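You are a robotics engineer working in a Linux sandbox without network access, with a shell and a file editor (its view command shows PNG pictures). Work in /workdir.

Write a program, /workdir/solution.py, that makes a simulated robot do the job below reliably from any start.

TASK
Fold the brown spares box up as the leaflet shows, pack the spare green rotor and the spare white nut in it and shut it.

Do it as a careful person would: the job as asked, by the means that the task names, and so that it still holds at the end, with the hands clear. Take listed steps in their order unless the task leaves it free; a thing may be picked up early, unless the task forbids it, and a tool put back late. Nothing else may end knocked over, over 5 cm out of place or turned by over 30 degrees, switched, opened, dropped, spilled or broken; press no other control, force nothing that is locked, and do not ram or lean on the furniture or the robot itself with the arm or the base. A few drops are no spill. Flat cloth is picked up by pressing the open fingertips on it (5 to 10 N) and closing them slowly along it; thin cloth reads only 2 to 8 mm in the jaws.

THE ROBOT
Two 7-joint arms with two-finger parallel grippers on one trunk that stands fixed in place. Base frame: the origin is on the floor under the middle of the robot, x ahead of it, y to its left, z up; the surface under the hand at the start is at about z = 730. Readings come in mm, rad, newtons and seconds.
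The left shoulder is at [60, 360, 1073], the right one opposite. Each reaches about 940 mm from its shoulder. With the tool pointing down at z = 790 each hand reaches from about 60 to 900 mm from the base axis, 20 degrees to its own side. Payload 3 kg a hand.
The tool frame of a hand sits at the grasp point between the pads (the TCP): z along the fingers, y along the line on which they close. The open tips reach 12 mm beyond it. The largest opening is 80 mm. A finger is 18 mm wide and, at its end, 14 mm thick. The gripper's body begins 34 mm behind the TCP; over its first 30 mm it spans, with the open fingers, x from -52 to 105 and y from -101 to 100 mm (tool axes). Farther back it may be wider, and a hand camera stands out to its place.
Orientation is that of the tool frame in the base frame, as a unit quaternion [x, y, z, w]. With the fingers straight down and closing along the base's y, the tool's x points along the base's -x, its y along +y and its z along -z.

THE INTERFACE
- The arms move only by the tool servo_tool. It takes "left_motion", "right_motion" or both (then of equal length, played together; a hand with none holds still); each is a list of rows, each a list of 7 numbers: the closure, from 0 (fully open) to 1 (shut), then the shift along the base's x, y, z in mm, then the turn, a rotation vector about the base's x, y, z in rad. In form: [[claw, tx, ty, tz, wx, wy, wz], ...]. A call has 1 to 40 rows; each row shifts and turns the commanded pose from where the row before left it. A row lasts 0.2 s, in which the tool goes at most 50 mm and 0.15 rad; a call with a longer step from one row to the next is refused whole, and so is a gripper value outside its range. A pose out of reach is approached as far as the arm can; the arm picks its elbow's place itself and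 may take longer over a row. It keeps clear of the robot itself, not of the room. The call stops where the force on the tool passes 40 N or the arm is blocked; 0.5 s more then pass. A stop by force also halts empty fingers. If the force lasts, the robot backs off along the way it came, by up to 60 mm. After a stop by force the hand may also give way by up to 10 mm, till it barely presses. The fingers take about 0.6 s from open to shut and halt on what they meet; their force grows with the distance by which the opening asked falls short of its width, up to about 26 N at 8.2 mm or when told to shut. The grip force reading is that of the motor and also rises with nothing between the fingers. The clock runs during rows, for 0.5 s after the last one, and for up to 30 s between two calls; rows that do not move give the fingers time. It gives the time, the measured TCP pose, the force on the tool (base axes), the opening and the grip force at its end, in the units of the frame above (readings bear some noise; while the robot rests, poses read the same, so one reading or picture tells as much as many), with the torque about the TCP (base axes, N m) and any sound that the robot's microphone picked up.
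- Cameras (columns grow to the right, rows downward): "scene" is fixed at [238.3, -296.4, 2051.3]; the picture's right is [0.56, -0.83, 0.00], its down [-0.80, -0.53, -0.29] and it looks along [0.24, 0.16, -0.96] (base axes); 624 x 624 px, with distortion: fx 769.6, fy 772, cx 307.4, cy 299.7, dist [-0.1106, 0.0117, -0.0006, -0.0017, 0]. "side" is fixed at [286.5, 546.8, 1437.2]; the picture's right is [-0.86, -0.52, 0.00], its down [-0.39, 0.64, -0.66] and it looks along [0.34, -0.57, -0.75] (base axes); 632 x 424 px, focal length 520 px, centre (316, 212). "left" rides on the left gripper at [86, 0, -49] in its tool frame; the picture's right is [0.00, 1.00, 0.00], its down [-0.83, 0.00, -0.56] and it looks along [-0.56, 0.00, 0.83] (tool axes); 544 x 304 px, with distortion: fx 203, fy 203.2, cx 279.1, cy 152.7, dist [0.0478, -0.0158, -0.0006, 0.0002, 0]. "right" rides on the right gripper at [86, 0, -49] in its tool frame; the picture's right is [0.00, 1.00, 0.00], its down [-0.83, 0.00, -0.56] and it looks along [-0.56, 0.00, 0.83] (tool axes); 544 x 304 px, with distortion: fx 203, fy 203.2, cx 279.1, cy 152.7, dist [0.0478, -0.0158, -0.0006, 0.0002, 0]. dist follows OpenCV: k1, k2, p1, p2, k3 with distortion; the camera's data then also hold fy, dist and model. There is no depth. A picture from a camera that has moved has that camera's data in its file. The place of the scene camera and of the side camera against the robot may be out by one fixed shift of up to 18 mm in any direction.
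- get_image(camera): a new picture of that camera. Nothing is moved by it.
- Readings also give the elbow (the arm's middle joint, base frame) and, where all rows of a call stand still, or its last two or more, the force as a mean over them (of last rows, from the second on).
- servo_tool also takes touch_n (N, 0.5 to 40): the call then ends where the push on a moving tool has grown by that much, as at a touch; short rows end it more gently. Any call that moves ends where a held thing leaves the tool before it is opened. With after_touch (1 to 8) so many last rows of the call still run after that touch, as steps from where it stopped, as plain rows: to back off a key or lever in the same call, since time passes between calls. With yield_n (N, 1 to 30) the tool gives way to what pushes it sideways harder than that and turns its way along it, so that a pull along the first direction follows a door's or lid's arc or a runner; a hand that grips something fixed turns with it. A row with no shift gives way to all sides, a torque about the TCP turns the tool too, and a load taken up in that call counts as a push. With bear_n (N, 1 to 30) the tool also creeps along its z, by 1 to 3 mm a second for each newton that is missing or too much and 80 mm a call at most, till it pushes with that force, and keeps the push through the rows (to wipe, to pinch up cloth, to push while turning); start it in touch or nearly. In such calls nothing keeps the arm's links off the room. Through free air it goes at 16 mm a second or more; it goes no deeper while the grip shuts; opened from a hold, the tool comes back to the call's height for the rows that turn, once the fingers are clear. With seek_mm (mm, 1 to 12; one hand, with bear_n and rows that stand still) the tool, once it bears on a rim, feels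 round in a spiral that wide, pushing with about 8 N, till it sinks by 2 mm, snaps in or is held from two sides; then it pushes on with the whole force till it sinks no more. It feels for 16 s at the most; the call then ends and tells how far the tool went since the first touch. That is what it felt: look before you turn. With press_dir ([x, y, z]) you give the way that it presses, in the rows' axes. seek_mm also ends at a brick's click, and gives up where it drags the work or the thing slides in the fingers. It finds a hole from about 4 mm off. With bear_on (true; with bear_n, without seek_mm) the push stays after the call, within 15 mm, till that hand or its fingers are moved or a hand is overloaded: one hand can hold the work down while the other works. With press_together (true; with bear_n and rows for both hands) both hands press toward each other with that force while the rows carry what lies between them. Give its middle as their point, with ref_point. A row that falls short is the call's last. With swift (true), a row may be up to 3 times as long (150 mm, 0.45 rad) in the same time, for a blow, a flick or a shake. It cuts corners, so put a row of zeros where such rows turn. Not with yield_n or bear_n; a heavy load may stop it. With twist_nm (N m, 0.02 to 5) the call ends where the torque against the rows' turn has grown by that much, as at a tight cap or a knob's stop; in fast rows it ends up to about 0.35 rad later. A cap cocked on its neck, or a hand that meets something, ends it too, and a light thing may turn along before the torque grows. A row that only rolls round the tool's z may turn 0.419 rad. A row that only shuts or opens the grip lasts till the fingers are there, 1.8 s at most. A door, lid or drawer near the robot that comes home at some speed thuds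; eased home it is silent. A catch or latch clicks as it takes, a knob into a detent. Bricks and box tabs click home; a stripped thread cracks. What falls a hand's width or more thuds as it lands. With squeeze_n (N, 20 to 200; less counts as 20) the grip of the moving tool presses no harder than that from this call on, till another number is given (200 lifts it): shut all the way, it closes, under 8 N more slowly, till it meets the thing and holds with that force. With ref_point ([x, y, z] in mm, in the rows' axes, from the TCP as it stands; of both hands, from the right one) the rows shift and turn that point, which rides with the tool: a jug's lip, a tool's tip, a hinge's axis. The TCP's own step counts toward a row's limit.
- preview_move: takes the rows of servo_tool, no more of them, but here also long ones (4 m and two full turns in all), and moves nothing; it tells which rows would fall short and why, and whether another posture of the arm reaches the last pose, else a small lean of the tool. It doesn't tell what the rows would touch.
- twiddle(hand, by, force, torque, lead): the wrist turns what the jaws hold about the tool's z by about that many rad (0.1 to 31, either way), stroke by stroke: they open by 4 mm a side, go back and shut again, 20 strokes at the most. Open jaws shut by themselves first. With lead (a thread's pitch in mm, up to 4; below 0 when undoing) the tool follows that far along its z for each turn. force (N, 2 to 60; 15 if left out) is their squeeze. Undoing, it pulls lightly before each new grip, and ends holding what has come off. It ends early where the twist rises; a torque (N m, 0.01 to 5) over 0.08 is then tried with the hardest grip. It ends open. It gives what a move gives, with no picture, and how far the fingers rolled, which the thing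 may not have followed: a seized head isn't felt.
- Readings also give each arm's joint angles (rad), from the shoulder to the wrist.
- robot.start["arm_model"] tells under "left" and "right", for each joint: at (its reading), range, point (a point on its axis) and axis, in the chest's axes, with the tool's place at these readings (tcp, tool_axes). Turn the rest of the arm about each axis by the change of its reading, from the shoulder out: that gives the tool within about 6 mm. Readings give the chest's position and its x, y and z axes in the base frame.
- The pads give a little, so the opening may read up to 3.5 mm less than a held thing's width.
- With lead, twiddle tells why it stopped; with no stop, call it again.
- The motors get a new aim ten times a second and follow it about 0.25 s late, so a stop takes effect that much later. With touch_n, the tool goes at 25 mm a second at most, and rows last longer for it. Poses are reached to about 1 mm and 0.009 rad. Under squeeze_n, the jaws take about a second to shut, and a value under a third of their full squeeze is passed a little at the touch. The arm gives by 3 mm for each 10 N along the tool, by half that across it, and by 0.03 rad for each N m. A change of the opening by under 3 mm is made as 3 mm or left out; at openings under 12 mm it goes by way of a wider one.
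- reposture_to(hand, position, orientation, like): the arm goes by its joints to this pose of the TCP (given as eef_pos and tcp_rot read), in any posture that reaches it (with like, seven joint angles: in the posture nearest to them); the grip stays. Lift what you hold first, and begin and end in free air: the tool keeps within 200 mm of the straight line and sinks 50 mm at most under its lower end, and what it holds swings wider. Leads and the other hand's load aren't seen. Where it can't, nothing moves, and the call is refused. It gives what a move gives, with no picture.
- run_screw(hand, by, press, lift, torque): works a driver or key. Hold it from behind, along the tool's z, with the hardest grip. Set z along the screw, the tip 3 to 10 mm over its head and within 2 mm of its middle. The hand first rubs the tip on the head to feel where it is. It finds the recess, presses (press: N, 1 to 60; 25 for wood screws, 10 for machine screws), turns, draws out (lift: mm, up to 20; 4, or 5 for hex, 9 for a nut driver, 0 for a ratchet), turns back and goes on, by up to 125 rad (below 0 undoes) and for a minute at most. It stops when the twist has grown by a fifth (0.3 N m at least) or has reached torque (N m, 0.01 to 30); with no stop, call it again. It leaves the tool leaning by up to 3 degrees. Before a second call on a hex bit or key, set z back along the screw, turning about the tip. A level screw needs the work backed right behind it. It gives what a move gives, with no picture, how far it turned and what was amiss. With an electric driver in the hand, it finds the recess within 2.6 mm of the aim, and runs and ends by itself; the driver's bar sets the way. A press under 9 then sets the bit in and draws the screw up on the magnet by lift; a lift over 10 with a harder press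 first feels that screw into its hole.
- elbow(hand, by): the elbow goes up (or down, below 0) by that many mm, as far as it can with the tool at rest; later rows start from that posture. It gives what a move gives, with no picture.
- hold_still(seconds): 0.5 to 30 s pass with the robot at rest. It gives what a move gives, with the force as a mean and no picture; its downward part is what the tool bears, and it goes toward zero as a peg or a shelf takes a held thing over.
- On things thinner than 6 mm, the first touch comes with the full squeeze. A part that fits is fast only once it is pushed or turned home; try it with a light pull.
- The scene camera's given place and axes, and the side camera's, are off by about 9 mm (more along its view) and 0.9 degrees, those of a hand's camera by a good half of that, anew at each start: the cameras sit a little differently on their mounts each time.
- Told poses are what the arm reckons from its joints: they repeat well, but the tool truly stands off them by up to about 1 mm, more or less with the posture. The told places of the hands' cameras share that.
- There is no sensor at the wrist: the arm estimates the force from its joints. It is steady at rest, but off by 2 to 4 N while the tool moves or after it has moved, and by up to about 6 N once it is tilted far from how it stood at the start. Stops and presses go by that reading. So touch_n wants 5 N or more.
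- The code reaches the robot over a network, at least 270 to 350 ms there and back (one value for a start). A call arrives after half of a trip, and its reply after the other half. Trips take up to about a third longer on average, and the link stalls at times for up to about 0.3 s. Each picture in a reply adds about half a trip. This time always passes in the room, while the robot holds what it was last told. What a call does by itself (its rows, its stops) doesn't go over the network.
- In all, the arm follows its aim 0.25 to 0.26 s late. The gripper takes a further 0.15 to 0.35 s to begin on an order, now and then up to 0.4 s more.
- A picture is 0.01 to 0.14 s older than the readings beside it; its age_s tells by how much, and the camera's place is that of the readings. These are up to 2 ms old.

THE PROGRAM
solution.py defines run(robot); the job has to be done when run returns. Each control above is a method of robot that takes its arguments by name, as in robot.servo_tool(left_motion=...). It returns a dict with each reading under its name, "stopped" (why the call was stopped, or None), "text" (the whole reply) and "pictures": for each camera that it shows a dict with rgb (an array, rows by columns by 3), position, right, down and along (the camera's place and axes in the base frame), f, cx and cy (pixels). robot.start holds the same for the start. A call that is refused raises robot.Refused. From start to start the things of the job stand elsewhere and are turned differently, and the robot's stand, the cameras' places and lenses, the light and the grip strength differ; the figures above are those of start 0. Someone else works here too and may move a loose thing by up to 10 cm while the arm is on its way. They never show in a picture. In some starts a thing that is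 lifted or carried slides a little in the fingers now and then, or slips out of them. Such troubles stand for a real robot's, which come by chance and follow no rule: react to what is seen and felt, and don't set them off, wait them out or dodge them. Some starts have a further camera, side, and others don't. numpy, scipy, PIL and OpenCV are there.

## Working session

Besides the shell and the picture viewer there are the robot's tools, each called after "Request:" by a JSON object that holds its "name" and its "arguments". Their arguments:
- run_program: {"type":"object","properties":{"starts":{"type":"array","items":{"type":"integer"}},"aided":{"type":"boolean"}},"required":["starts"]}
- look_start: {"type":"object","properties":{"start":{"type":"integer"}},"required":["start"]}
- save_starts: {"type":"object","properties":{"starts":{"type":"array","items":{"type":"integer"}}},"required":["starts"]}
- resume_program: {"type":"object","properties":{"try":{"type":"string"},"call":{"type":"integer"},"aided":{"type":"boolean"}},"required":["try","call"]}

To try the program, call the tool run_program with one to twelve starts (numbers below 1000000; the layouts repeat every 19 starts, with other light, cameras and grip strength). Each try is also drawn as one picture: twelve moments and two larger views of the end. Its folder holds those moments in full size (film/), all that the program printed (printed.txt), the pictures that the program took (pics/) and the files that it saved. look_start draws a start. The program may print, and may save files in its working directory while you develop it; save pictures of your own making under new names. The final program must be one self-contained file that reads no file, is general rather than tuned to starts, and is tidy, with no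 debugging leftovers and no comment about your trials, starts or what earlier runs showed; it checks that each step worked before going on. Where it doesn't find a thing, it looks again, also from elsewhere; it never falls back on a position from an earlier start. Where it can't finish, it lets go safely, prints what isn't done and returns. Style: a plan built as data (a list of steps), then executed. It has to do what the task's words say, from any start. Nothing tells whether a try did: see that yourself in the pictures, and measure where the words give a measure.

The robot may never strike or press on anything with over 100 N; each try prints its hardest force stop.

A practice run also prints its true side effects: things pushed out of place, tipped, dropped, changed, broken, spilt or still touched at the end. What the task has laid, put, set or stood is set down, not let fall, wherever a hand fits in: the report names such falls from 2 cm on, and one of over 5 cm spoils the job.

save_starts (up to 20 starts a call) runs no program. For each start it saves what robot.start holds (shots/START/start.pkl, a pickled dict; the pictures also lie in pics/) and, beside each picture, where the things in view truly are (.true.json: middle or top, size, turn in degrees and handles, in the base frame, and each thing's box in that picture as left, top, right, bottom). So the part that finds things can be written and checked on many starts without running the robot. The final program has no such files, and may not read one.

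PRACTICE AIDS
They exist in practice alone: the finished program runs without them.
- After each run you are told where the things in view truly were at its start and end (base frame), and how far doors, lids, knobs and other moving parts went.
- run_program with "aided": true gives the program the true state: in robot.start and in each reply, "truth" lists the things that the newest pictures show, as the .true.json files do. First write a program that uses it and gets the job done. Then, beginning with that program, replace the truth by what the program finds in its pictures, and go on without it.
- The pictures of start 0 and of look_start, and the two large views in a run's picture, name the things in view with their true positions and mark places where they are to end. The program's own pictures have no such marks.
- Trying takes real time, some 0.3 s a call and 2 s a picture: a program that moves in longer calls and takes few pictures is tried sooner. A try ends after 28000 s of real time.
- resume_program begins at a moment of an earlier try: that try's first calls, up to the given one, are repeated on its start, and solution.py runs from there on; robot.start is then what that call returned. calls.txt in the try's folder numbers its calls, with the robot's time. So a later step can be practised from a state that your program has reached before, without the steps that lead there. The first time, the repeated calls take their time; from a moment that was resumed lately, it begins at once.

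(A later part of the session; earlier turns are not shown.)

```bash
cd /workdir && cat src/d_steps.py
```

```text
# ------------------------------------------------------------------------------------- moves about the box

CRUISE = 125


class Job:
    """The arms, the eyes and what is known about the box; poses are given in the box frame."""

    def __init__(self, robot):
        self.arms = Arms(robot)
        self.eyes = Eyes(self.arms)
        self.box = None

    def go(self, hand, *poses, **options):
        self.go_both({hand: poses}, **options)

    def go_both(self, paths, **options):
        spin = turn('z', self.box.yaw)
        self.arms.play({hand: [Pose(self.box.to_base(p.position), spin * p.rotation, p.opening) for p in poses]
                        for hand, poses in paths.items()}, **options)

    def in_box_frame(self, pose):
        return Pose(self.box.from_base(pose.position), turn('z', -self.box.yaw) * pose.rotation, pose.opening)

    def aim(self, hand):
        return self.in_box_frame(self.arms.aim[hand])

    def felt(self, hand, at=(0, 0)):
        """Where a place on the finger tips is, by the arm's readings."""
        pose = self.in_box_frame(self.arms.pose(hand))
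        return pose.position + pose.rotation.apply([*at, TIP])

    def hover(self, hand, goal, cruise=CRUISE, tuck=0):
        """Go straight up and then across, to above the goal."""
        if self.aim(hand).position[2] < cruise - 1:
            self.go(hand, raised(self.aim(hand), cruise))
        above = raised(goal, cruise)
        self.arms.fly(hand, Pose(self.box.to_base(above.position), turn('z', self.box.yaw) * above.rotation, 0), tuck)

    def reach(self, hand, goal, cruise=CRUISE, tuck=0):
        self.hover(hand, goal, cruise, tuck)
        self.go(hand, raised(goal, cruise), raised(goal, goal.position[2] + 15), goal)

    def pin(self, hand, point, rotation, opening=80.0, at=(0, 0), force=22.0, tuck=0):
        """Press the finger tips on the card and leave them there."""
        def pose(rise):
            return tip(np.add(point, (0, 0, rise)), rotation, opening, at)
        self.reach(hand, pose(8), tuck=tuck)
        idle = self.arms.force(hand)[2]
        inward = self.box.from_base([60, 360 * OUTWARD[hand], TABLE_Z + point[2]]) - point
        give = np.array([0, 0, -1]) + 0.3 * inward / np.linalg.norm(inward)
        depth, missing = 0.0, force
        while missing > 4 and depth < 16:
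            depth += min(missing / 2.6, 10)
            self.go(hand, pose(0)._replace(position=pose(0).position + depth * give), step=5)
            missing = force - (self.arms.force(hand)[2] - idle)
        if missing > force / 2 or abs(self.felt(hand, at)[2] - point[2]) > 6:
            raise Trouble('the card is not where the hand was to hold it')

    def lift_off(self, cruise):
        """Lift both hands and part them or, if one arm is in the other's way, take each by itself up and outward."""
        def above(hand, out):
            pose = raised(self.aim(hand), cruise)
            return pose._replace(position=pose.position + (0, out * OUTWARD[hand], 0))
        for hand in HANDS:
            if self.arms.holds(hand):
                with suppress(Trouble):
                    self.go(hand, self.aim(hand)._replace(opening=self.arms.opening(hand) + 14))
        try:
            self.go_both({'left': [above('left', 0), above('left', 80)], 'right': pause(above('right', 0), 2)})
        except Trouble:
            for hand in 2 * HANDS:
                with suppress(Trouble):
                    self.go(hand, above(hand, 25))

    def stand_back(self, cruise=CRUISE):
        """Lift both hands off and take them to where their cameras see the whole box."""
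        self.lift_off(cruise)
        views = {hand: tip((max(0, 510 - self.box.x), v, 180), own(hand), 80) for hand, v in (('left', 300), ('right', -140))}
        for hand in sorted(HANDS, key=lambda h: -OUTWARD[h] * (views[h].position - self.aim(h).position)[1]):
            self.hover(hand, views[hand], cruise)
        self.go_both({hand: pause(views[hand], 2) for hand in HANDS})

    def pictures_from(self, places, shift):
        for hand, (x, y, z, yaw) in places.items():
            self.arms.fly(hand, Pose(np.array([x + shift[0], y + shift[1], z], float), tool(yaw), 80))
        return {hand: self.arms.picture(hand) for hand in HANDS}

    def survey(self):
        """Find the blank, from other places again if need be."""
        for shift in SURVEY_SHIFTS:
            self.box = self.eyes.calibrate([self.pictures_from(places, shift) for places in SURVEY], Box(530, 2 * shift[1], 0))
            if self.box:
                return
        raise Trouble('the flat blank is nowhere to be seen')

    def look(self, expected):
        """Stand back and fit the box to what the hands see; if that fails, look from higher up."""
        self.stand_back()
        views = [self.eyes.view(hand) for hand in HANDS]
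        for shift in (*SURVEY_SHIFTS, None):
            box = fit_box(views, self.box, expected)
            if fit_quality(views, box) > GOOD_FIT:
                self.box, self.views = box, views
                return
            if shift:
                views = [self.eyes.view(*shot) for shot in self.pictures_from(SURVEY[1], shift).items()]
        raise Trouble('the box is nowhere to be seen')

    def find(self, spare):
        """Look for a spare from high up, from one place after another, and then from right above it."""
        def seen_from(place, middle, reach):
            self.arms.fly('right', Pose(np.array(place, float), picking(place), 80))
            return spot(self.eyes.view('right'), spare.likeness, (*middle[:2], TABLE_Z + spare.seen_at), reach)
        for place in SEARCH:
            seen = seen_from(place, (520, -130), (260, 420))
            for _ in range(3):
                if seen is None:
                    break
                above = (*seen[:2], TABLE_Z + 140)
                seen = seen_from(above, seen, (110, 110))
                if seen is not None and np.hypot(*(seen - above)[:2]) < 25:
                    return seen
        raise Trouble(f'the {spare.name} is nowhere to be seen')

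    def packed(self, spare):
        seen = spot(self.views[1], spare.likeness, self.box.origin + (0, 0, spare.seen_at), (110, 110))
        return seen is not None and np.all(abs(self.box.from_base(seen)[:2]) < 82)


SURVEY = [{'left': (470, 230, 950, 0), 'right': (500, -100, 950, 0)},
          {'left': (520, 320, 960, -90), 'right': (520, -150, 950, 90)}]
SURVEY_SHIFTS = ((0, 0), (50, 60), (30, -60))
SEARCH = ((510, -200, 960), (500, -380, 950), (440, -140, 930), (600, -60, 950))


def raised(pose, z):
    return pose._replace(position=np.array([*pose.position[:2], max(pose.position[2], z)]))


def pause(pose, rows=4):
    return [pose] * rows


class Edge:
    """The free edge of a panel, worked by a shut hand; places are (distance out from the crease, height)."""

    def __init__(self, job, hand, crease, outward, length, rotation):
        self.job, self.hand, self.length, self.rotation = job, hand, length, rotation
        self.crease, self.outward = np.array(crease, float), np.array(outward, float)
        self.floor = 0.0

    def pose(self, out, z):
        return tip((*(self.crease + out * self.outward), z), self.rotation, at=nose(self.rotation, -self.outward))

    def felt(self):
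        place = self.job.felt(self.hand, nose(self.rotation, -self.outward))
        return (place[:2] - self.crease) @ self.outward, place[2]

    def go(self, *places, **options):
        self.job.go(self.hand, *[self.pose(*place) for place in places], **options)

    def engage(self):
        """Feel the card's height, skim the table up to the edge and press on it."""
        length = self.length
        self.job.reach(self.hand, self.pose(length - 22, 9))
        self.go((length - 22, 0.5), step=3)
        skim = self.felt()[1] - CARD + 0.7
        self.floor = skim + 1.2
        self.go((length - 22, 9), (length + 6, 9), (length + 6, self.floor), step=10)
        for _ in range(3):
            error = self.felt()[1] - skim
            if abs(error) < 0.25:
                break
            self.floor -= error
            self.go((length + 6, self.floor))
        self.go((length - 1, self.floor), (length - 7, self.floor + 0.5), step=3)
        return self.felt()[0] - length

    def pry(self, top=62):
        """Lift the flat panel by the friction on its edge, so that it stays a little raised."""
        self.crease = self.crease + self.outward * self.engage()
        length = self.length
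        self.go(*[((length - 5.5) * cos(a), self.floor + (length - 1.8) * sin(a)) for a in np.linspace(0, top, 9)], step=10)
        self.go((length + 10, length * sin(top)), step=20)

    def sweep(self, start, stop, dig):
        """Push the raised panel over from one angle to another, and let it come back."""
        length, reach = self.length, self.length - 7

        def place(a):
            if a <= 85:
                return length * cos(a) + 1.5 * sin(a) - 3, 1.5 + length * sin(a) - 7
            return reach * cos(a) - sin(a), 1.5 + reach * sin(a) - 1.5 * cos(a) - dig * max(0, -cos(a))
        self.go((length + 10, length + 10), (length + 8, place(start)[1]), step=20)
        self.go(*[place(a) for a in np.linspace(start, stop, int((stop - start) / 10) + 2)], step=10)
        self.go(*[place(a) for a in np.arange(stop, 88, -15)], (15, length - 3), (15, length + 30), step=14)

    def fold(self, start, stop, dig, rotation=None):
        if start < 22:
            self.pry()
            start = 16
        else:
            self.job.reach(self.hand, self.pose(self.length + 10, self.length + 10))
        self.rotation = rotation or self.rotation
        self.sweep(start, stop, dig)


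# ---------------------------------------------------------------------------------------------- the steps

def slide(job, home):
    """Drag the box under the open finger tips to where it lies square and has room."""
    spot_held = np.array([-17, 120, CARD])
    job.pin('left', spot_held, tool(), force=17)
    pressed = job.aim('left')
    job.box = home
    job.go('left', pressed, step=10, swing=0.05)
    job.go('left', raised(pressed, 30), step=10)


def fold_side(job, s):
    """The holder's palm must stay clear of the side that is swept over and of the one that already stands."""
    if s == FAR:
        job.pin('left', (-55, 28, CARD), own('left', 16), at=(TIP_HALF_WIDTH, 0))
    else:
        job.pin('right', (76, -30, CARD), tool(180))
    worker = 'right' if s == FAR else 'left'
    edge = Edge(job, worker, (96.5 * s, -45 * s), (s, 0), 48.5, own(worker, 12))
    edge.fold(job.box.angles[f'{END[s]} side'], 152, dig=2)


EAR_SWING = [(142, 128), (115, 130), (95, 130), (78, 124), (64, 113), (55, 99), (52, 81)]


def swing_ear(job, hand, s, front, way, height):
    """Push an ear round with the shut fingers along a level way, and come back."""
    def pose(u, v, z=height):
        return tip((s * u, -v if front else v, z), own(hand))
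    job.reach(hand, pose(*way[0]))
    job.go(hand, *[pose(*place) for place in way[1:]], step=12)
    job.go(hand, *[pose(*place) for place in way[-2:4:-1]], pose(58, 125), pose(60, 132, 90), step=15)


def turn_front_ears(job):
    job.pin('left', (-17, 120, CARD), tool(), force=17)
    for s in (NEAR, FAR):
        if job.box.angles[f'{END[s]} front ear'] < 40:
            swing_ear(job, 'right', s, True, EAR_SWING, 36)


def turn_back_ears(job):
    job.pin('right', (0, -86, 51), own('right', 10), force=15)
    for s in (NEAR, FAR):
        if job.box.angles[f'{END[s]} back ear'] < 75:
            swing_ear(job, 'left', s, False, EAR_SWING[:-1] + [(52, 73), (58, 55), (68, 50), (77, 50)], 34)


def roll_front_wall(job):
    """Stand the front wall up, roll it over the ears and pinch the inner wall home."""
    hand, u, rotation, gap = 'right', 50, tool(180), 44
    ahead = nose(rotation, (0, 1))[1] / FINGER

    def outer(v, z, opening=gap):
        return tip((u, v, z), rotation, opening, nose(rotation, (0, 1), opening))

    def inner(v, z, opening=gap):
        return tip((u, v, z), rotation, opening, (0, ahead * opening / 2))

    def behind(wall, top, fold):
        place = front_chain(wall, top, fold, 49.5) - (0, 5) if wall + top + fold < 90 else front_chain(wall, top, fold, 44.5)
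        return outer(*(place + 2 * np.array([cos(wall), -sin(wall)])))

    job.pin('left', (-17, 120, CARD), tool(), force=25)
    edge = Edge(job, hand, (0, -89), (0, -1), 105, rotation)
    found = edge.engage() + 105
    edge.go(*[(found + out, edge.floor + z) for out, z in ((-5.5, 0), (-5.5, 6), (-5.5, 13), (-6.5, 26), (-12, 42), (-19, 54))],
            step=10)
    edge.go((111, 54), (111, 8), step=15)
    job.go(hand, *pause(outer(-200, 3)), outer(-189, 2), outer(-188, 10), outer(-186, 20), step=6)
    job.go(hand, *[behind(*folds) for folds in ((15, 12, 10), (21, 19, 14), (28, 32, 14))], step=10)
    job.go(hand, *[behind(*folds) for folds in ((35, 44, 14), (48, 46, 14), (60, 46, 14))], step=10)
    job.go(hand, *[behind(*folds) for folds in ((72, 46, 14), (80, 46, 14))], step=10)
    job.go(hand, *[behind(80, top, 14) for top in (58, 70, 84)], step=6)
    job.go(hand, inner(-55, 44), step=4)
    job.go(hand, inner(-55, 50.5), step=4)
    for _ in range(3):
        job.go(hand, inner(-47, 50.5), inner(-59, 50.5), step=4)
    job.go(hand, inner(-47, 50.5), step=4)
    job.go(hand, inner(-45, 50.5, 48), inner(-43, 50.5, 52), inner(-41, 50.5, 56), inner(-38, 50.5, 60), step=3)
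    job.go(hand, inner(-40, 50, 60), inner(-41, 43, 60), inner(-43, 36, 57), step=4)
    job.go(hand, inner(-46, 29, 50), inner(-50, 22, 42), step=4)
    job.go(hand, inner(-53, 15, 39), inner(-56, 10, 36), inner(-61, 5.5, 30), inner(-68, 6, 22), inner(-75, 7.5, 13), step=3)
    job.go(hand, *pause(tip((u, -85.5, 8), rotation), 5))
    job.go(hand, *pause(tip((u, -85, 8), rotation, 24), 5), tip((u, -85, 70), rotation, 24))
    job.go(hand, *pause(tip((u, -84, 70), rotation)), tip((u, -84, 57), rotation))
    job.go(hand, tip((u, -84, 40), rotation), step=2)


def fold_wing(job, s):
    job.pin('right', (-15 * s, 170, CARD), own('right', 18), 70, at=(TIP_HALF_WIDTH, 0))
    edge = Edge(job, 'left', (92 * s, 268), (s, 0), 41, own('left', 12))
    edge.fold(job.box.angles[f'{END[s]} wing'], 172, dig=4)


def fold_flap(job):
    job.pin('right', (0, 170, CARD), own('right', 18), 70, at=(TIP_HALF_WIDTH, 0))
    edge = Edge(job, 'left', (0, 305.6), (0, 1), 40.4, tool())
    edge.fold(job.box.angles['flap'], 140, dig=2, rotation=own('left', 12))


def raise_back_wall(job):
    """Lead the lid up by its flap, held taut so that the back wall's crease takes the fold."""
    def pose(wall, lid, lean, opening=0.0, back=0.0):
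        return tip((0, *lid_chain(wall, lid, 168.6)), tool(0, lean), opening, depth=26 + back)
    job.pin('right', (-96.5, -45, 49.5), own('right', 25), 0, at=(TIP_HALF_WIDTH, FINGER / 2), force=20)
    start = (job.box.angles['back wall'], job.box.angles['lid'], 0)
    job.reach('left', pose(*start, 56), 170)
    job.go('left', *pause(pose(*start)), squeeze_n=20)
    way = [start, (10, 18, 10), (30, 20, 25), (50, 20, 35), (72, 20, 42)]
    job.go('left', *[pose(*p) for p in between(way, 4)], step=12, squeeze_n=20)
    job.go('left', *[pose(*p) for p in between([way[-1], (28, 15, 25)], 7)], step=15)
    job.go('left', *pause(pose(28, 15, 25, 56)), pose(28, 15, 25, 56, 60), step=15)


Spare = namedtuple('Spare', 'name likeness seen_at width height grip place')
ROTOR = Spare('rotor', rotor_likeness, 26, 32, 24, 11, (-24, 0))
NUT = Spare('nut', nut_likeness, 15, 28, 18, 11, (46, 55))


def picking(place):
    """The hand's turn over the tray: the farther to the right, the more its short side is that way."""
    return tool(np.interp(place[1], (-440, -250), (-90, -20)))


def pack(job, spare):
    """Feel for the spare's top, take it by its sides and set it down in the box."""
    seen = job.find(spare)
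    hand, found, wide = 'right', job.box.from_base(seen), spare.width + 22

    def pose(z, opening=0.0):
        return tip((*found[:2], z), turn('z', -job.box.yaw) * picking(seen), opening)

    def inside(z):
        return tip((*spare.place, z), tool(-20))
    job.reach(hand, pose(spare.height + 18))
    if not job.arms.touch(hand, 22):
        raise Trouble(f'the {spare.name} is not where it was seen')
    top = job.felt(hand)[2]
    job.go(hand, pose(top + 8), pose(top + 8, wide), pose(top - spare.grip, wide), step=8)
    job.go(hand, *pause(pose(top - spare.grip), 3), squeeze_n=20)
    if abs(job.arms.opening(hand) - spare.width) > 10:
        raise Trouble(f'the fingers missed the {spare.name}')
    down = CARD + spare.height - spare.grip
    try:
        job.go(hand, pose(down + 62), inside(down + 62), inside(down + 12), step=20, squeeze_n=20)
    finally:
        if job.arms.holds(hand):
            job.arms.touch(hand, 78)
    loose = job.aim(hand)._replace(opening=spare.width + 10)
    job.go(hand, loose, raised(loose, 80), step=15)


def shut_lid(job):
    """Push the lid over from behind with one hand while the other holds the box and then tucks the flap in."""
    slant = own('right', 25)

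    def pusher(wall, lid, along, off=CARD / 2):
        rotation = own('left', np.interp(wall + lid, (115, 150), (40, 18)))
        corner = TIP_HALF_WIDTH * abs(rotation.apply([1, 0, 0]) @ (0, sin(wall + lid), -cos(wall + lid)))
        return tip((30, *lid_chain(wall, lid, along, off + corner)), rotation)

    def tucker(v, z):
        return tip((-15, v, z), slant, 60, at=(-TIP_HALF_WIDTH, 0))

    job.pin('right', (-15, -86, 51), slant, 60, at=(TIP_HALF_WIDTH, 0), force=20, tuck=30)
    wall, lid = job.box.angles['back wall'], job.box.angles['lid']
    job.go('left', tip((0, 340, 200), own('left', 20)), pusher(wall, lid, 195, 30), pusher(wall, lid, 150, 22))
    way = [(wall, lid, 150), (35, 20, 145), (50, 25, 138), (65, 30, 130), (80, 33, 125), (88, 35, 125)]
    job.go('left', *[pusher(*p) for p in between(way, 3)], step=14)
    job.go('right', tucker(-78, 68), tucker(-130, 76), step=10)
    job.go('left', *[pusher(90, a, 115) for a in (41, 45, 51, 55, 61, 65, 68, 72)], step=10)
    job.go('right', tucker(-74, 74), step=8)
    job.go_both({'left': [pusher(90, 76, 115), pusher(90, 80, 115)], 'right': [tucker(-74, 65), tucker(-77, 62)]}, step=5)
    job.go('right', tucker(-108, 70), tucker(-115, 90), step=10)
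    job.go('left', *[pusher(90, a, 115) for a in (84, 87, 90, 92)], step=5)
    job.go('left', raised(job.aim('left'), 90), step=5)
```

```bash
cd /workdir && cat src/e_plan.py src/dev.py src/x_dev.py; cat my/L
```

```text
# ----------------------------------------------------------------------------------------------- the plan

Step = namedtuple('Step', 'name action room folds spares', defaults=(None, {}, ()))
Fold = namedtuple('Fold', 'least usual most')

BLANK = (-125, 150, -191, 346)
SIDE_ROOM = room(428, BLANK, (150, 243, -150, 10))
FRONT_ROOM = room(440, BLANK, (150, 190, -235, -70), (-12, 12, -230, -191), (38, 62, -272, -191))
BACK_ROOM = room(490, (-125, 135, -95, 380), (135, 190, 30, 235), (135, 245, 216, 375))

RAISED, TURNED_IN, SQUARE, TUCKABLE = Fold(55, 72, 110), Fold(40, 57, 120), Fold(75, 90, 105), Fold(52, 72, 125)
HIDDEN = Fold(45, 90, 125)

PLAN = [
    Step('stand the far side up', partial(fold_side, s=FAR), SIDE_ROOM, {'far side': RAISED}),
    Step('stand the near side up', partial(fold_side, s=NEAR), SIDE_ROOM, {'near side': RAISED}),
    Step('turn the front ears in', turn_front_ears, FRONT_ROOM, {'near front ear': TURNED_IN, 'far front ear': TURNED_IN}),
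    Step('roll the front wall over the ears', roll_front_wall, FRONT_ROOM,
         {'front wall': SQUARE, 'wall top': HIDDEN, 'inner wall': HIDDEN, 'near side': SQUARE, 'far side': SQUARE,
          'near front ear': HIDDEN, 'far front ear': HIDDEN}),
    Step('turn the back ears in', turn_back_ears, BACK_ROOM, {'near back ear': SQUARE, 'far back ear': SQUARE}),
    Step('bend the far wing up', partial(fold_wing, s=FAR), BACK_ROOM, {'far wing': SQUARE}),
    Step('bend the near wing up', partial(fold_wing, s=NEAR), BACK_ROOM, {'near wing': SQUARE}),
    Step('bend the flap up', fold_flap, BACK_ROOM, {'flap': TUCKABLE}),
    Step('pack the rotor', partial(pack, spare=ROTOR), spares=[ROTOR]),
    Step('pack the nut', partial(pack, spare=NUT), spares=[NUT]),
    Step('raise the back wall', raise_back_wall, BACK_ROOM,
         {'back wall': Fold(12, 26, 125), 'lid': Fold(-15, 0, 125), 'flap': Fold(40, 72, 125)}),
    Step('shut the lid', shut_lid, None, {'back wall': Fold(80, 89, 100), 'lid': Fold(82, 92, 105)}),
]
TRIES = 4


def make_room(job, steps):
    """Slide the box if it lies askew or the first of these steps would be cramped; the later ones have a say."""
    def cost(home):
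        first, *later = (max(job.eyes.crowding(needed, home), -12) for needed in rooms)
        return first + sum(6 if lack > -3 else 0.1 * lack for lack in later) + 0.01 * np.hypot(home.x - 510, home.y - 20)
    rooms = list({id(step.room): step.room for step in steps if step.room}.values())
    home = min((Box(x, y, 0, job.box.angles) for x in range(420, 615, 5) for y in range(-35, 125, 5)), key=cost)
    bearable = max(0, job.eyes.crowding(rooms[0], home) + 6)
    for _ in range(3):
        if abs(job.box.yaw) < 6 and job.eyes.crowding(rooms[0], job.box) <= bearable:
            return
        slide(job, home)
        job.look({})


def done(job, step):
    return (all(fold.least <= job.box.angles[name] <= fold.most for name, fold in step.folds.items())
            and all(map(job.packed, step.spares)))


def carry_out(job, steps):
    """Do the first of these steps, and again if the pictures don't show it done."""
    step = steps[0]
    for _ in range(TRIES):
        try:
            if step.room:
                make_room(job, steps)
            step.action(job)
        except Trouble as trouble:
            print(f'While trying to {step.name}: {trouble}')
        job.look({name: fold.usual for name, fold in step.folds.items()})
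        if done(job, step):
            return
    raise Trouble(f'could not {step.name}')


def run(robot):
    job, steps = Job(robot), list(PLAN)
    try:
        job.survey()
        while steps:
            carry_out(job, steps)
            steps.pop(0)
        print('The box is folded, packed and shut.')
    except (Trouble, robot.Refused) as trouble:
        if job.box:
            with suppress(Trouble, robot.Refused):
                job.lift_off(CRUISE)
        print(f'Stopped: {trouble}. Not done: {"; ".join(step.name for step in steps)}.')
# ---- development harness (never part of the final program)
import sys, pickle, traceback
sys.path.insert(0,'/workdir')
import kin, card
SH={'near side':'LS','far side':'RS','near front ear':'LF','far front ear':'RF','near back ear':'LB','far back ear':'RB','front wall':'FW','wall top':'WT','inner wall':'IW','back wall':'BW','lid':'LID','near wing':'LW','far wing':'RW','flap':'FL'}
TN={n:'brown spares box '+n.replace('near','left').replace('far','right').replace(' wing',' lid wing').replace('flap','lid flap') for n in SH}
def I(v): return ','.join(str(int(round(x))) for x in v)
def log(*a):
    with open('log.txt','a') as f: print(*a,file=f)
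class Dev:
    truth={}; F={}; told={}; job=None; n=0; pics=[]
    arms={h:kin.Arm(pickle.load(open('/workdir/shots/0/start.pkl','rb')),h) for h in HANDS}
def note(r):
    for t in r.get('truth') or []: Dev.truth[t['name']]=t
def true_box():
    b=Dev.truth.get('brown spares box')
    if not b: return None
    yaw=[b['yaw']]
    for n,o in (('near side',90),('far side',-90),('front wall',180),('back wall',0)):
        if TN[n] in Dev.truth:
            a=Dev.truth[TN[n]]['axis']; y=(np.degrees(np.arctan2(a[1],a[0]))-o+180)%360-180
            if abs(y-b['yaw'])<0.9: yaw.append(y)
    return Box(*b['centre'][:2],float(np.mean(yaw)),{n:Dev.truth[TN[n]]['now'] for n in SH if TN[n] in Dev.truth})
class Spy:
    def __init__(s,robot):
        s.r=robot; s.start={**{k:v for k,v in pickle.load(open('/workdir/shots/0/start.pkl','rb')).items() if k in('arm_model','chest position')},**robot.start}; s.Refused=getattr(robot,'Refused',Exception); note(robot.start)
    def get_image(s,camera):
        r=s.r.get_image(camera=camera); note(r); return r
    def elbow(s,**k):
        r=s.r.elbow(**k); note(r); log('  elbow',k,I(r[k['hand']+'_elbow'])); return r
    def hold_still(s,**k):
        r=s.r.hold_still(**k); note(r); return r
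    def reposture_to(s,**k):
        r=s.r.reposture_to(**k); note(r); log('  reposture'); return r
    def servo_tool(s,**k):
        r=s.r.servo_tool(**k); note(r); job=Dev.job
        box=job.box or Box(0,0,0); o=''
        where=[f for f in traceback.extract_stack()[:-1] if f.name not in('go','go_both','play','recover','<listcomp>')][-1]
        for h in HANDS:
            if h+'_motion' not in k:
                F=turn('z',-box.yaw).apply(r[h+'_force'])
                if np.linalg.norm(F-Dev.F.get(h,0))>4: o+=f' ({h[0]} F {I(F)})'; Dev.F[h]=F
                continue
            Dev.F[h]=turn('z',-box.yaw).apply(r[h+'_force'])
            aim=job.arms.aim[h].position+np.sum(np.array(k[h+'_motion'])[:,1:4],0); p=np.array(r[h+'_eef_pos']); Z=turn('z',-box.yaw); w=r[h+'_gripper_width']
            o+=f" {h[0].upper()} {I(box.from_base(p))} e {I(Z.apply(p-aim))} F {I(Z.apply(r[h+'_force']))}"+(f" w{w:.1f}" if 0.3<w<79 else '')
        extra=[l.replace(' (the readings are from after the stop); the commanded pose is now the measured one','').replace('out of reach, approached as far as the arm can','OOR')[:110] for l in r['text'].split('\n') if not l.startswith(('t:','left_','right_','chest ','left joints allow','stops so far','hardest press','right joints allow'))]
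        t=true_box(); a=''
        if t:
            for n,v in t.angles.items():
                if abs(v-Dev.told.get(n,0))>=1.5: Dev.told[n]=v; a+=f' {SH[n]}={v:.0f}'
            d=box.from_base(t.origin)[:2]; b=Dev.truth['brown spares box']; st=f" box={I(d)} y{t.yaw-box.yaw:.0f}"+(f" t{b['tilt']}" if b['tilt'] else '')
            if job.box and (np.abs(d).max()>1.6 or abs(t.yaw-box.yaw)>0.9 or b['tilt']): a+=st
            for h in HANDS:
                c=card.clearance({SH[n]:v for n,v in t.angles.items()},t.from_base(r[h+'_eef_pos']),(turn('z',-t.yaw)*Rotation.from_quat(r[h+'_tcp_rot'])).as_matrix(),r[h+'_gripper_width'],0)
                a+=''.join(f" {h[0].upper()}:{n}{v:.0f}" for n,v in c.items() if not n.startswith(('tip','fing')))
        g,n=kin.arm_gap(Dev.arms,{h:r[h+'_joint angles'] for h in HANDS})
        if g<28: a+=f' GAP {n}{g:.0f}'
        for h in HANDS:
            if r[h+'_elbow'][1]<-425: a+=f" ELBOW{r[h+'_elbow'][1]:.0f}"
        log(f"[{r['t']:.0f}] {where.name}",o,*extra,'|'+a)
        with open('data.pkl','ab') as f: pickle.dump(({k:v for k,v in r.items() if k not in('pictures','text')},{h+'':job.arms.aim[h].position for h in HANDS},where.name),f)
        return r
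def keep(pics,tag,box=None,**more):
    Dev.n+=1; t=true_box()
    pickle.dump(dict(**more,pics=pics,tag=tag,truth=dict(Dev.truth),true=t and (t.x,t.y,t.yaw,t.angles),guess=box and (box.x,box.y,box.yaw,box.angles)),open(f'look{Dev.n:02d}.pkl','wb'))

# ---- dev hooks
_run=run; _init=Job.__init__; _cal=Eyes.calibrate; _fit=fit_box; _carry=carry_out; _spot=spot; _slide=slide
def _i(s,robot): _init(s,robot); Dev.job=s
Job.__init__=_i
def errs(b,names=()):
    t=true_box()
    if b is None: return 'NONE'
    o=f'at {b.x:.0f},{b.y:.0f} y{b.yaw:.1f}'
    if t: o+=f' err {b.x-t.x:.1f},{b.y-t.y:.1f},{b.yaw-t.yaw:.1f}'
    return o+''.join(f' {SH[n]}={b.angles[n]:.0f}'+(f'({t.angles[n]:.0f})' if t else '') for n in names)
def _c(s,rounds,guess):
    b=_cal(s,rounds,guess); keep([p[h] for p in rounds for h in HANDS],'survey'); log('>> survey',errs(b))
    pickle.dump((s.mounts,s.colours,s.depths),open('eyes.pkl','wb')); return b
Eyes.calibrate=_c
def fit_box(views,box,expected):
    b=_fit(views,box,expected); keep([v.picture for v in views],Dev.tag,box,expected=expected,fit=(b.x,b.y,b.yaw,b.angles))
    log('>>',errs(b,expected),f'q{fit_quality(views,b):.2f} clicks {Dev.job.arms.clicks}'); return b
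def spot(view,likeness,middle,reach):
    p=_spot(view,likeness,middle,reach); n='rotor' if likeness is rotor_likeness else 'nut'
    t=Dev.truth.get({'rotor':'spare green rotor','nut':'spare white nut'}[n]); keep([view.picture],'spot '+n,Dev.job.box,middle=middle,reach=reach,found=p)
    log('>> spot',n,None if p is None else I(p[:2]),I(t['centre']) if t else ''); return p
def slide(job,home):
    log(f'== slide to {home.x},{home.y}',[round(float(job.eyes.crowding(r,home))) for r in (SIDE_ROOM,FRONT_ROOM,BACK_ROOM)]); _slide(job,home)
def carry_out(job,steps):
    Dev.tag=steps[0].name; log('==',Dev.tag); _carry(job,steps)
def print(*a): log('!!',*a); sys.stdout.write(' '.join(map(str,a))+'\n')
def resumed(robot,tr):
    import glob
    job=Job(Spy(robot)); Dev.tag='resume'
    job.eyes.mounts,job.eyes.colours,job.eyes.depths=pickle.load(open(glob.glob(f'/workdir/runs/{tr}*/eyes.pkl')[0],'rb'))
    pickle.dump((job.eyes.mounts,job.eyes.colours,job.eyes.depths),open('eyes.pkl','wb'))
    for c in ('scene','left','right'): job.arms.picture(c)
    job.box=true_box(); return job
def play(job,first,last=None):
    steps=PLAN[first:]
    try:
        for k in range(len(PLAN[first:last])): carry_out(job,steps[k:])
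    except Trouble as t: print('END',t)
def run(robot): _run(Spy(robot))
#!/bin/bash
d=$(ls -d /workdir/runs/* | tail -${N:-1} | head -1); echo $d; grep -v "reposture\|lift_off.*|$\|stand_back.*|$\|\] reach.*|$\|\] hover.*|$" $d/log.txt | cut -c1-${C:-200} | tail -${1:-200}
```

```bash
cd /workdir && cat src/c_vision.py; ./B; ls runs | tail -3
```

```text
# ----------------------------------------------------------------------------------------------- the eyes

class View:
    """A hand camera's picture. Colours are log ratios against the card's own, so that light and cast drop out."""

    def __init__(self, picture, mount, card_colour=(0, 0)):
        self.picture, self.mount = picture, mount
        self.axes = np.array([picture['right'], picture['down'], picture['along']], float)
        red, self.shade, blue = cv2.split(np.log(cv2.GaussianBlur(picture['rgb'].astype('f4'), (0, 0), 0.8) + 2))
        self.red, self.yellow = (cv2.GaussianBlur(ratio, (0, 0), 1.0) - float(card)
                                 for ratio, card in zip((red - self.shade, self.shade - blue), card_colour))
        rows, columns = np.indices(red.shape)
        fingers = (rows > picture['cy'] + 0.2 * picture['f']) & (abs(columns - picture['cx']) > 0.3 * picture['f'])
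        self.clear = (~fingers).astype('f4')
        self.brown = ((self.red > -0.06) & (self.yellow < 0.5)).astype('f4')
        self.card = self.brown * (self.yellow > -0.08) * np.clip(1.3 - (self.red - 0.53 * self.yellow) / 0.07, 0, 1)
        self.evidence = (2 * self.card - 1) * self.clear

    @property
    def eye(self):
        return self.picture['position'] + self.mount[:3] @ self.axes

    def project(self, points, mount=None):
        mount = self.mount if mount is None else mount
        local = ((points - self.picture['position']) @ self.axes.T - mount[:3]) @ cv2.Rodrigues(np.radians(mount[3:]))[0]
        x, y = (np.clip(local[..., axis] / np.maximum(local[..., 2], 1), -1.5, 1.5) for axis in (0, 1))
        k1, k2, p1, p2, k3 = self.picture.get('dist', np.zeros(5))
        r2 = x * x + y * y
        swell = 1 + r2 * (k1 + r2 * (k2 + r2 * k3))
        x, y = x * swell + 2 * p1 * x * y + p2 * (r2 + 2 * x * x), y * swell + 2 * p2 * x * y + p1 * (r2 + 2 * y * y)
        return np.stack([self.picture['cx'] + self.picture['f'] * x,
                         self.picture['cy'] + self.picture.get('fy', self.picture['f']) * y], -1)

    @staticmethod
    def read(image, pixels):
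        """The image's values at a table of pixels, and 0 outside it."""
        return cv2.remap(image, pixels.astype('f4'), None, cv2.INTER_LINEAR)

    def edges(self, box, reach):
        """The box's rim in the picture, with the strength of the picture's edge at each pixel across it."""
        pixels, ahead, outside = (self.project(box.place(RIM.point + step, self.eye)) for step in (0, RIM.along, RIM.out))
        normals = (ahead - pixels) @ [[0, 1], [-1, 0]]
        lengths = np.linalg.norm(normals, axis=1) + 1e-9
        normals *= (np.sign(np.sum(normals * (outside - pixels), 1)) / lengths)[:, None]
        across = pixels[:, None] + normals[:, None] * np.arange(-reach - 1, reach + 2)[:, None]
        shade, card = self.read(self.shade, across), self.read(self.card, across)
        strength = abs(shade[:, 2:] - shade[:, :-2]) / 0.3 + np.maximum(0, card[:, :-2] - card[:, 2:])
        seen = box.shows(self.eye) * (self.read(self.clear, across).min(1) > 0.99)
        return Edges(pixels, normals, seen * lengths, strength)

    def card_covered(self, box):
        """The pixels of card that the box covers, less those of anything else."""
        covered = np.zeros(self.card.shape, 'u1')
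        for panel, spin, shift in zip(PANELS.values(), *box.frames()):
            corners = self.project(np.array(panel.outline) @ spin[:, :2].T + shift)
            cv2.fillPoly(covered, [np.round(8 * corners).astype('i4')], 1, shift=3)
        return float(self.evidence[covered > 0].sum())


Edges = namedtuple('Edges', 'pixels normals weights strength')


def table_grid(xs, ys, z=TABLE_Z):
    return np.stack(np.meshgrid(xs, ys, [z], indexing='ij'), -1)[:, :, 0]


def card_colour(views):
    """The commonest warm colour in the middle of the table: card is far more even than wood."""
    grid = table_grid(np.arange(420, 660, 4), np.arange(-120, 300, 4))
    red, yellow, clear = np.concatenate(
        [[view.read(image, view.project(grid)).ravel() for image in (view.red, view.yellow, view.clear)] for view in views], 1)
    middles = np.arange(0, 0.6, 0.005)
    counts = np.histogram2d(red, yellow, 2 * [np.append(middles, 0.6) - 0.0025], weights=clear)[0]
    peak = np.unravel_index(cv2.GaussianBlur(counts, (0, 0), 1.5).argmax(), counts.shape)
    return middles[list(peak)]


def match_area(views, box):
    """Shift and turn the box, in ever finer steps, till its panels cover most card and least of all else."""
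    evidence = [cv2.GaussianBlur(view.evidence, (0, 0), 2) for view in views]
    for step, count in ((16, 10), (6, 3)):
        steps, best = step * np.arange(-count, count + 1), []
        shifts = table_grid(steps, steps, 0).reshape(-1, 1, 3)
        for yaw in steps / 4:
            points = box.moved(0, 0, yaw).place(RIM.point - 6 * RIM.out)[::3] + shifts
            scores = sum(view.read(image, view.project(points)).sum(1) for view, image in zip(views, evidence))
            best.append((scores.max(), *shifts[scores.argmax(), 0, :2], yaw))
        box = box.moved(*max(best)[1:])
    for move in 2 * ((3, 0, 0), (0, 3, 0), (0, 0, 0.7)):
        box = max((box.moved(*count * np.array(move)) for count in range(-10, 11)),
                  key=lambda trial: sum(view.card_covered(trial) for view in views))
    return box


def match_edges(views, box, reaches, mounts=()):
    """Draw the box's rim onto the nearest edges; the camera mounts given are corrected along with it."""
    def trial(view, change):
        for index, mount in enumerate(mounts):
            if mount is view.mount:
                return mount + change[3 + 6 * index:9 + 6 * index]
        return view.mount

    def misfit(change):
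        moved = box.moved(*change[:3])
        gaps = [weights * np.sum((view.project(moved.place(RIM.point, view.eye), trial(view, change)) - found) * normals, 1)
                for view, (found, normals, weights) in zip(views, matches)]
        priors = [(mount + change[3 + 6 * index:9 + 6 * index]) / MOUNT_SPREAD for index, mount in enumerate(mounts)]
        return np.concatenate([np.arctan(np.concatenate(gaps)), *priors])

    for reach in reaches:
        matches, offsets = [], np.arange(-reach, reach + 1)
        for view in views:
            pixels, normals, weights, strength = view.edges(box, reach)
            liking = (strength * (1 - 0.5 * (offsets / reach) ** 2) + 1e-6) ** 8
            near = liking * (abs(offsets - offsets[liking.argmax(1), None]) <= 1)
            found = pixels + normals * (near @ offsets / near.sum(1))[:, None]
            matches.append((found, normals, np.sqrt(weights) * np.clip(strength.max(1) - 0.2, 0, 1) * 2 / reach))
        change = least_squares(misfit, np.zeros(3 + 6 * len(mounts)), max_nfev=6).x
        box = box.moved(*change[:3])
        for index, mount in enumerate(mounts):
            mount += change[3 + 6 * index:9 + 6 * index]
    return box


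MOUNT_SPREAD = np.array([3, 3, 7, 0.35, 0.35, 0.35])


def support(views, box):
    """How well the box explains the pictures: its rim lies on edges and its panels on card."""
    total = 0
    for view in views:
        edges = view.edges(box, 1)
        total += edges.weights @ (np.minimum((edges.strength * (0.7, 1, 0.7)).max(1), 1) - 0.4) + AREA * view.card_covered(box)
    return total


AREA = 0.015


def match_folds(views, box, names, turns):
    """Try these turns on each fold in turn; a panel is also turned with the next one kept in its heading."""
    moves = [{name: 1} for name in names] + [{PANELS[name].parent: 1, name: -1} for name in names
                                             if PANELS[name].parent in names and PANELS[name].outward == PANELS[PANELS[name].parent].outward]
    for move in moves:
        trials = [(box.folded({name: box.angles[name] + sign * by for name, sign in move.items()}), abs(by)) for by in turns]
        box = max((trial for trial in trials if all(-14 < trial[0].angles[name] < 125 for name in move)),
                  key=lambda trial: support(views, trial[0]) - 0.01 * trial[1])[0]
    return box


def fit_box(views, box, expected):
    """Fit the box from its folds as they were and as they should be now, and take the better fit."""
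    fits = []
    for guess in (box, box.folded(expected))[:1 + bool(expected)]:
        guess = match_edges(views, match_area(views, guess), (8, 4))
        for turns in (range(-120, 121, 5), range(-24, 25, 4), range(-4, 5)):
            guess = match_edges(views, match_folds(views, guess, expected, turns), (3,))
        fits.append(guess)
    return max(fits, key=lambda fit: support(views, fit))


def fit_quality(views, box):
    """The share of the rim that lies on an edge, or 0 if little of it is in view."""
    edges = [view.edges(box, 2) for view in views]
    weights, strength = (np.concatenate(part) for part in zip(*[(edge.weights, edge.strength.max(1)) for edge in edges]))
    return weights @ (strength > 0.45) / max(weights.sum(), 60)


def ring(image, radius):
    return np.array([np.roll(image, (round(radius * cos(a)), round(radius * sin(a))), (0, 1)) for a in range(0, 360, 30)])


def rotor_likeness(view, pixels):
    """A dark hole with green all round it."""
    green = view.read(((view.red < -0.15) & (view.yellow > 0.25)).astype('f4'), pixels)
    shade = view.read(view.shade, pixels)
    return cv2.GaussianBlur(ring(green, 10).min(0) * np.clip(np.median(ring(shade, 8), 0) - shade, 0, 1), (0, 0), 1.2) / 0.2


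def nut_likeness(view, pixels):
    """A small colourless disc that is lighter than all round it."""
    plain = view.read(((abs(view.red + 0.16) < 0.12) & (view.yellow < -0.1)).astype('f4'), pixels)
    blue, clear = view.read(view.shade - view.yellow, pixels), view.read(view.clear, pixels)
    inner = ring(blue, 8)
    contrast = np.clip(inner.min(0) - ring(blue, 20), 0, 0.7).mean(0)
    alone = np.clip(5 * (inner.mean(0) - ring(cv2.dilate(blue, np.ones((9, 9))), 25).max(0)), 0, 1)
    return cv2.GaussianBlur(ring(plain, 6).mean(0) * ring(clear, 20).min(0) * np.minimum(contrast, alone), (0, 0), 2) / 0.3


def spot(view, likeness, middle, reach):
    """The likeliest place within so many mm (x, y) of the middle and at its height, if it is likely at all."""
    grid = table_grid(*[np.arange(centre - half - 30, centre + half + 30) for centre, half in zip(middle, reach)], middle[2])
    scores = likeness(view, view.project(grid))[30:-30, 30:-30]
    return grid[30:-30, 30:-30].reshape(-1, 3)[scores.argmax()] if scores.max() > 1 else None


class Eyes:
    """The hand cameras, what has been learnt about their mounts and colours, and a map of what is in the way."""

    CELL, CORNER = 4, np.array([100, -500])

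    def __init__(self, arms):
        self.arms = arms
        self.mounts, self.colours, self.depths = {}, {}, None

    def view(self, hand, picture=None):
        return View(picture or self.arms.picture(hand), self.mounts[hand], self.colours[hand])

    def calibrate(self, rounds, guess):
        """The flat blank, seen by each hand from two sides, shows how each camera sits on its mount."""
        for hand in HANDS:
            self.mounts[hand] = np.zeros(6)
            self.colours[hand] = card_colour([View(pictures[hand], self.mounts[hand]) for pictures in rounds])
        views = [self.view(hand, pictures[hand]) for pictures in rounds for hand in HANDS]
        box = match_edges(views, match_area(views, guess), (10, 6, 4, 2, 2), list(self.mounts.values()))
        self.chart(views)
        return box if min(fit_quality(views[:2], box), fit_quality(views[2:], box)) > GOOD_FIT else None

    def chart(self, views):
        """How deep each place lies in something that is neither table nor card; below 0, how far clear of it."""
        grid = table_grid(*[corner + self.CELL * np.arange(320) for corner in self.CORNER])
        blocked = np.any([view.read(view.clear * (1 - view.brown), view.project(grid)) > 0.5 for view in views], 0)
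        blocked = cv2.morphologyEx(blocked.astype('u1'), cv2.MORPH_OPEN, np.ones((3, 3)))
        inside, outside = (cv2.distanceTransform(image, cv2.DIST_L2, 3) for image in (blocked, 1 - blocked))
        self.depths = self.CELL * (inside - outside)

    def crowding(self, room, box):
        """By how many mm a step would be short of room or of reach with the box here; below 0, what it has to spare."""
        cells = np.clip(np.round((box.to_base(room.points)[:, :2] - self.CORNER) / self.CELL).astype(int), 0, 319)
        return max(self.depths[tuple(cells.T)].max(), room.nearest - box.x, box.x - 612, -35 - box.y, box.y - 120)


GOOD_FIT = 0.65
Room = namedtuple('Room', 'nearest points')


def room(nearest, *patches):
    """How near to the robot a step can be done, and the patches (u from, u to, v from, v to) it needs free."""
    return Room(nearest, np.concatenate([table_grid(np.linspace(*patch[:2], 25), np.linspace(*patch[2:], 25), 0).reshape(-1, 3)
                                         for patch in patches]))


078_start26
078_start27
078_start28
```

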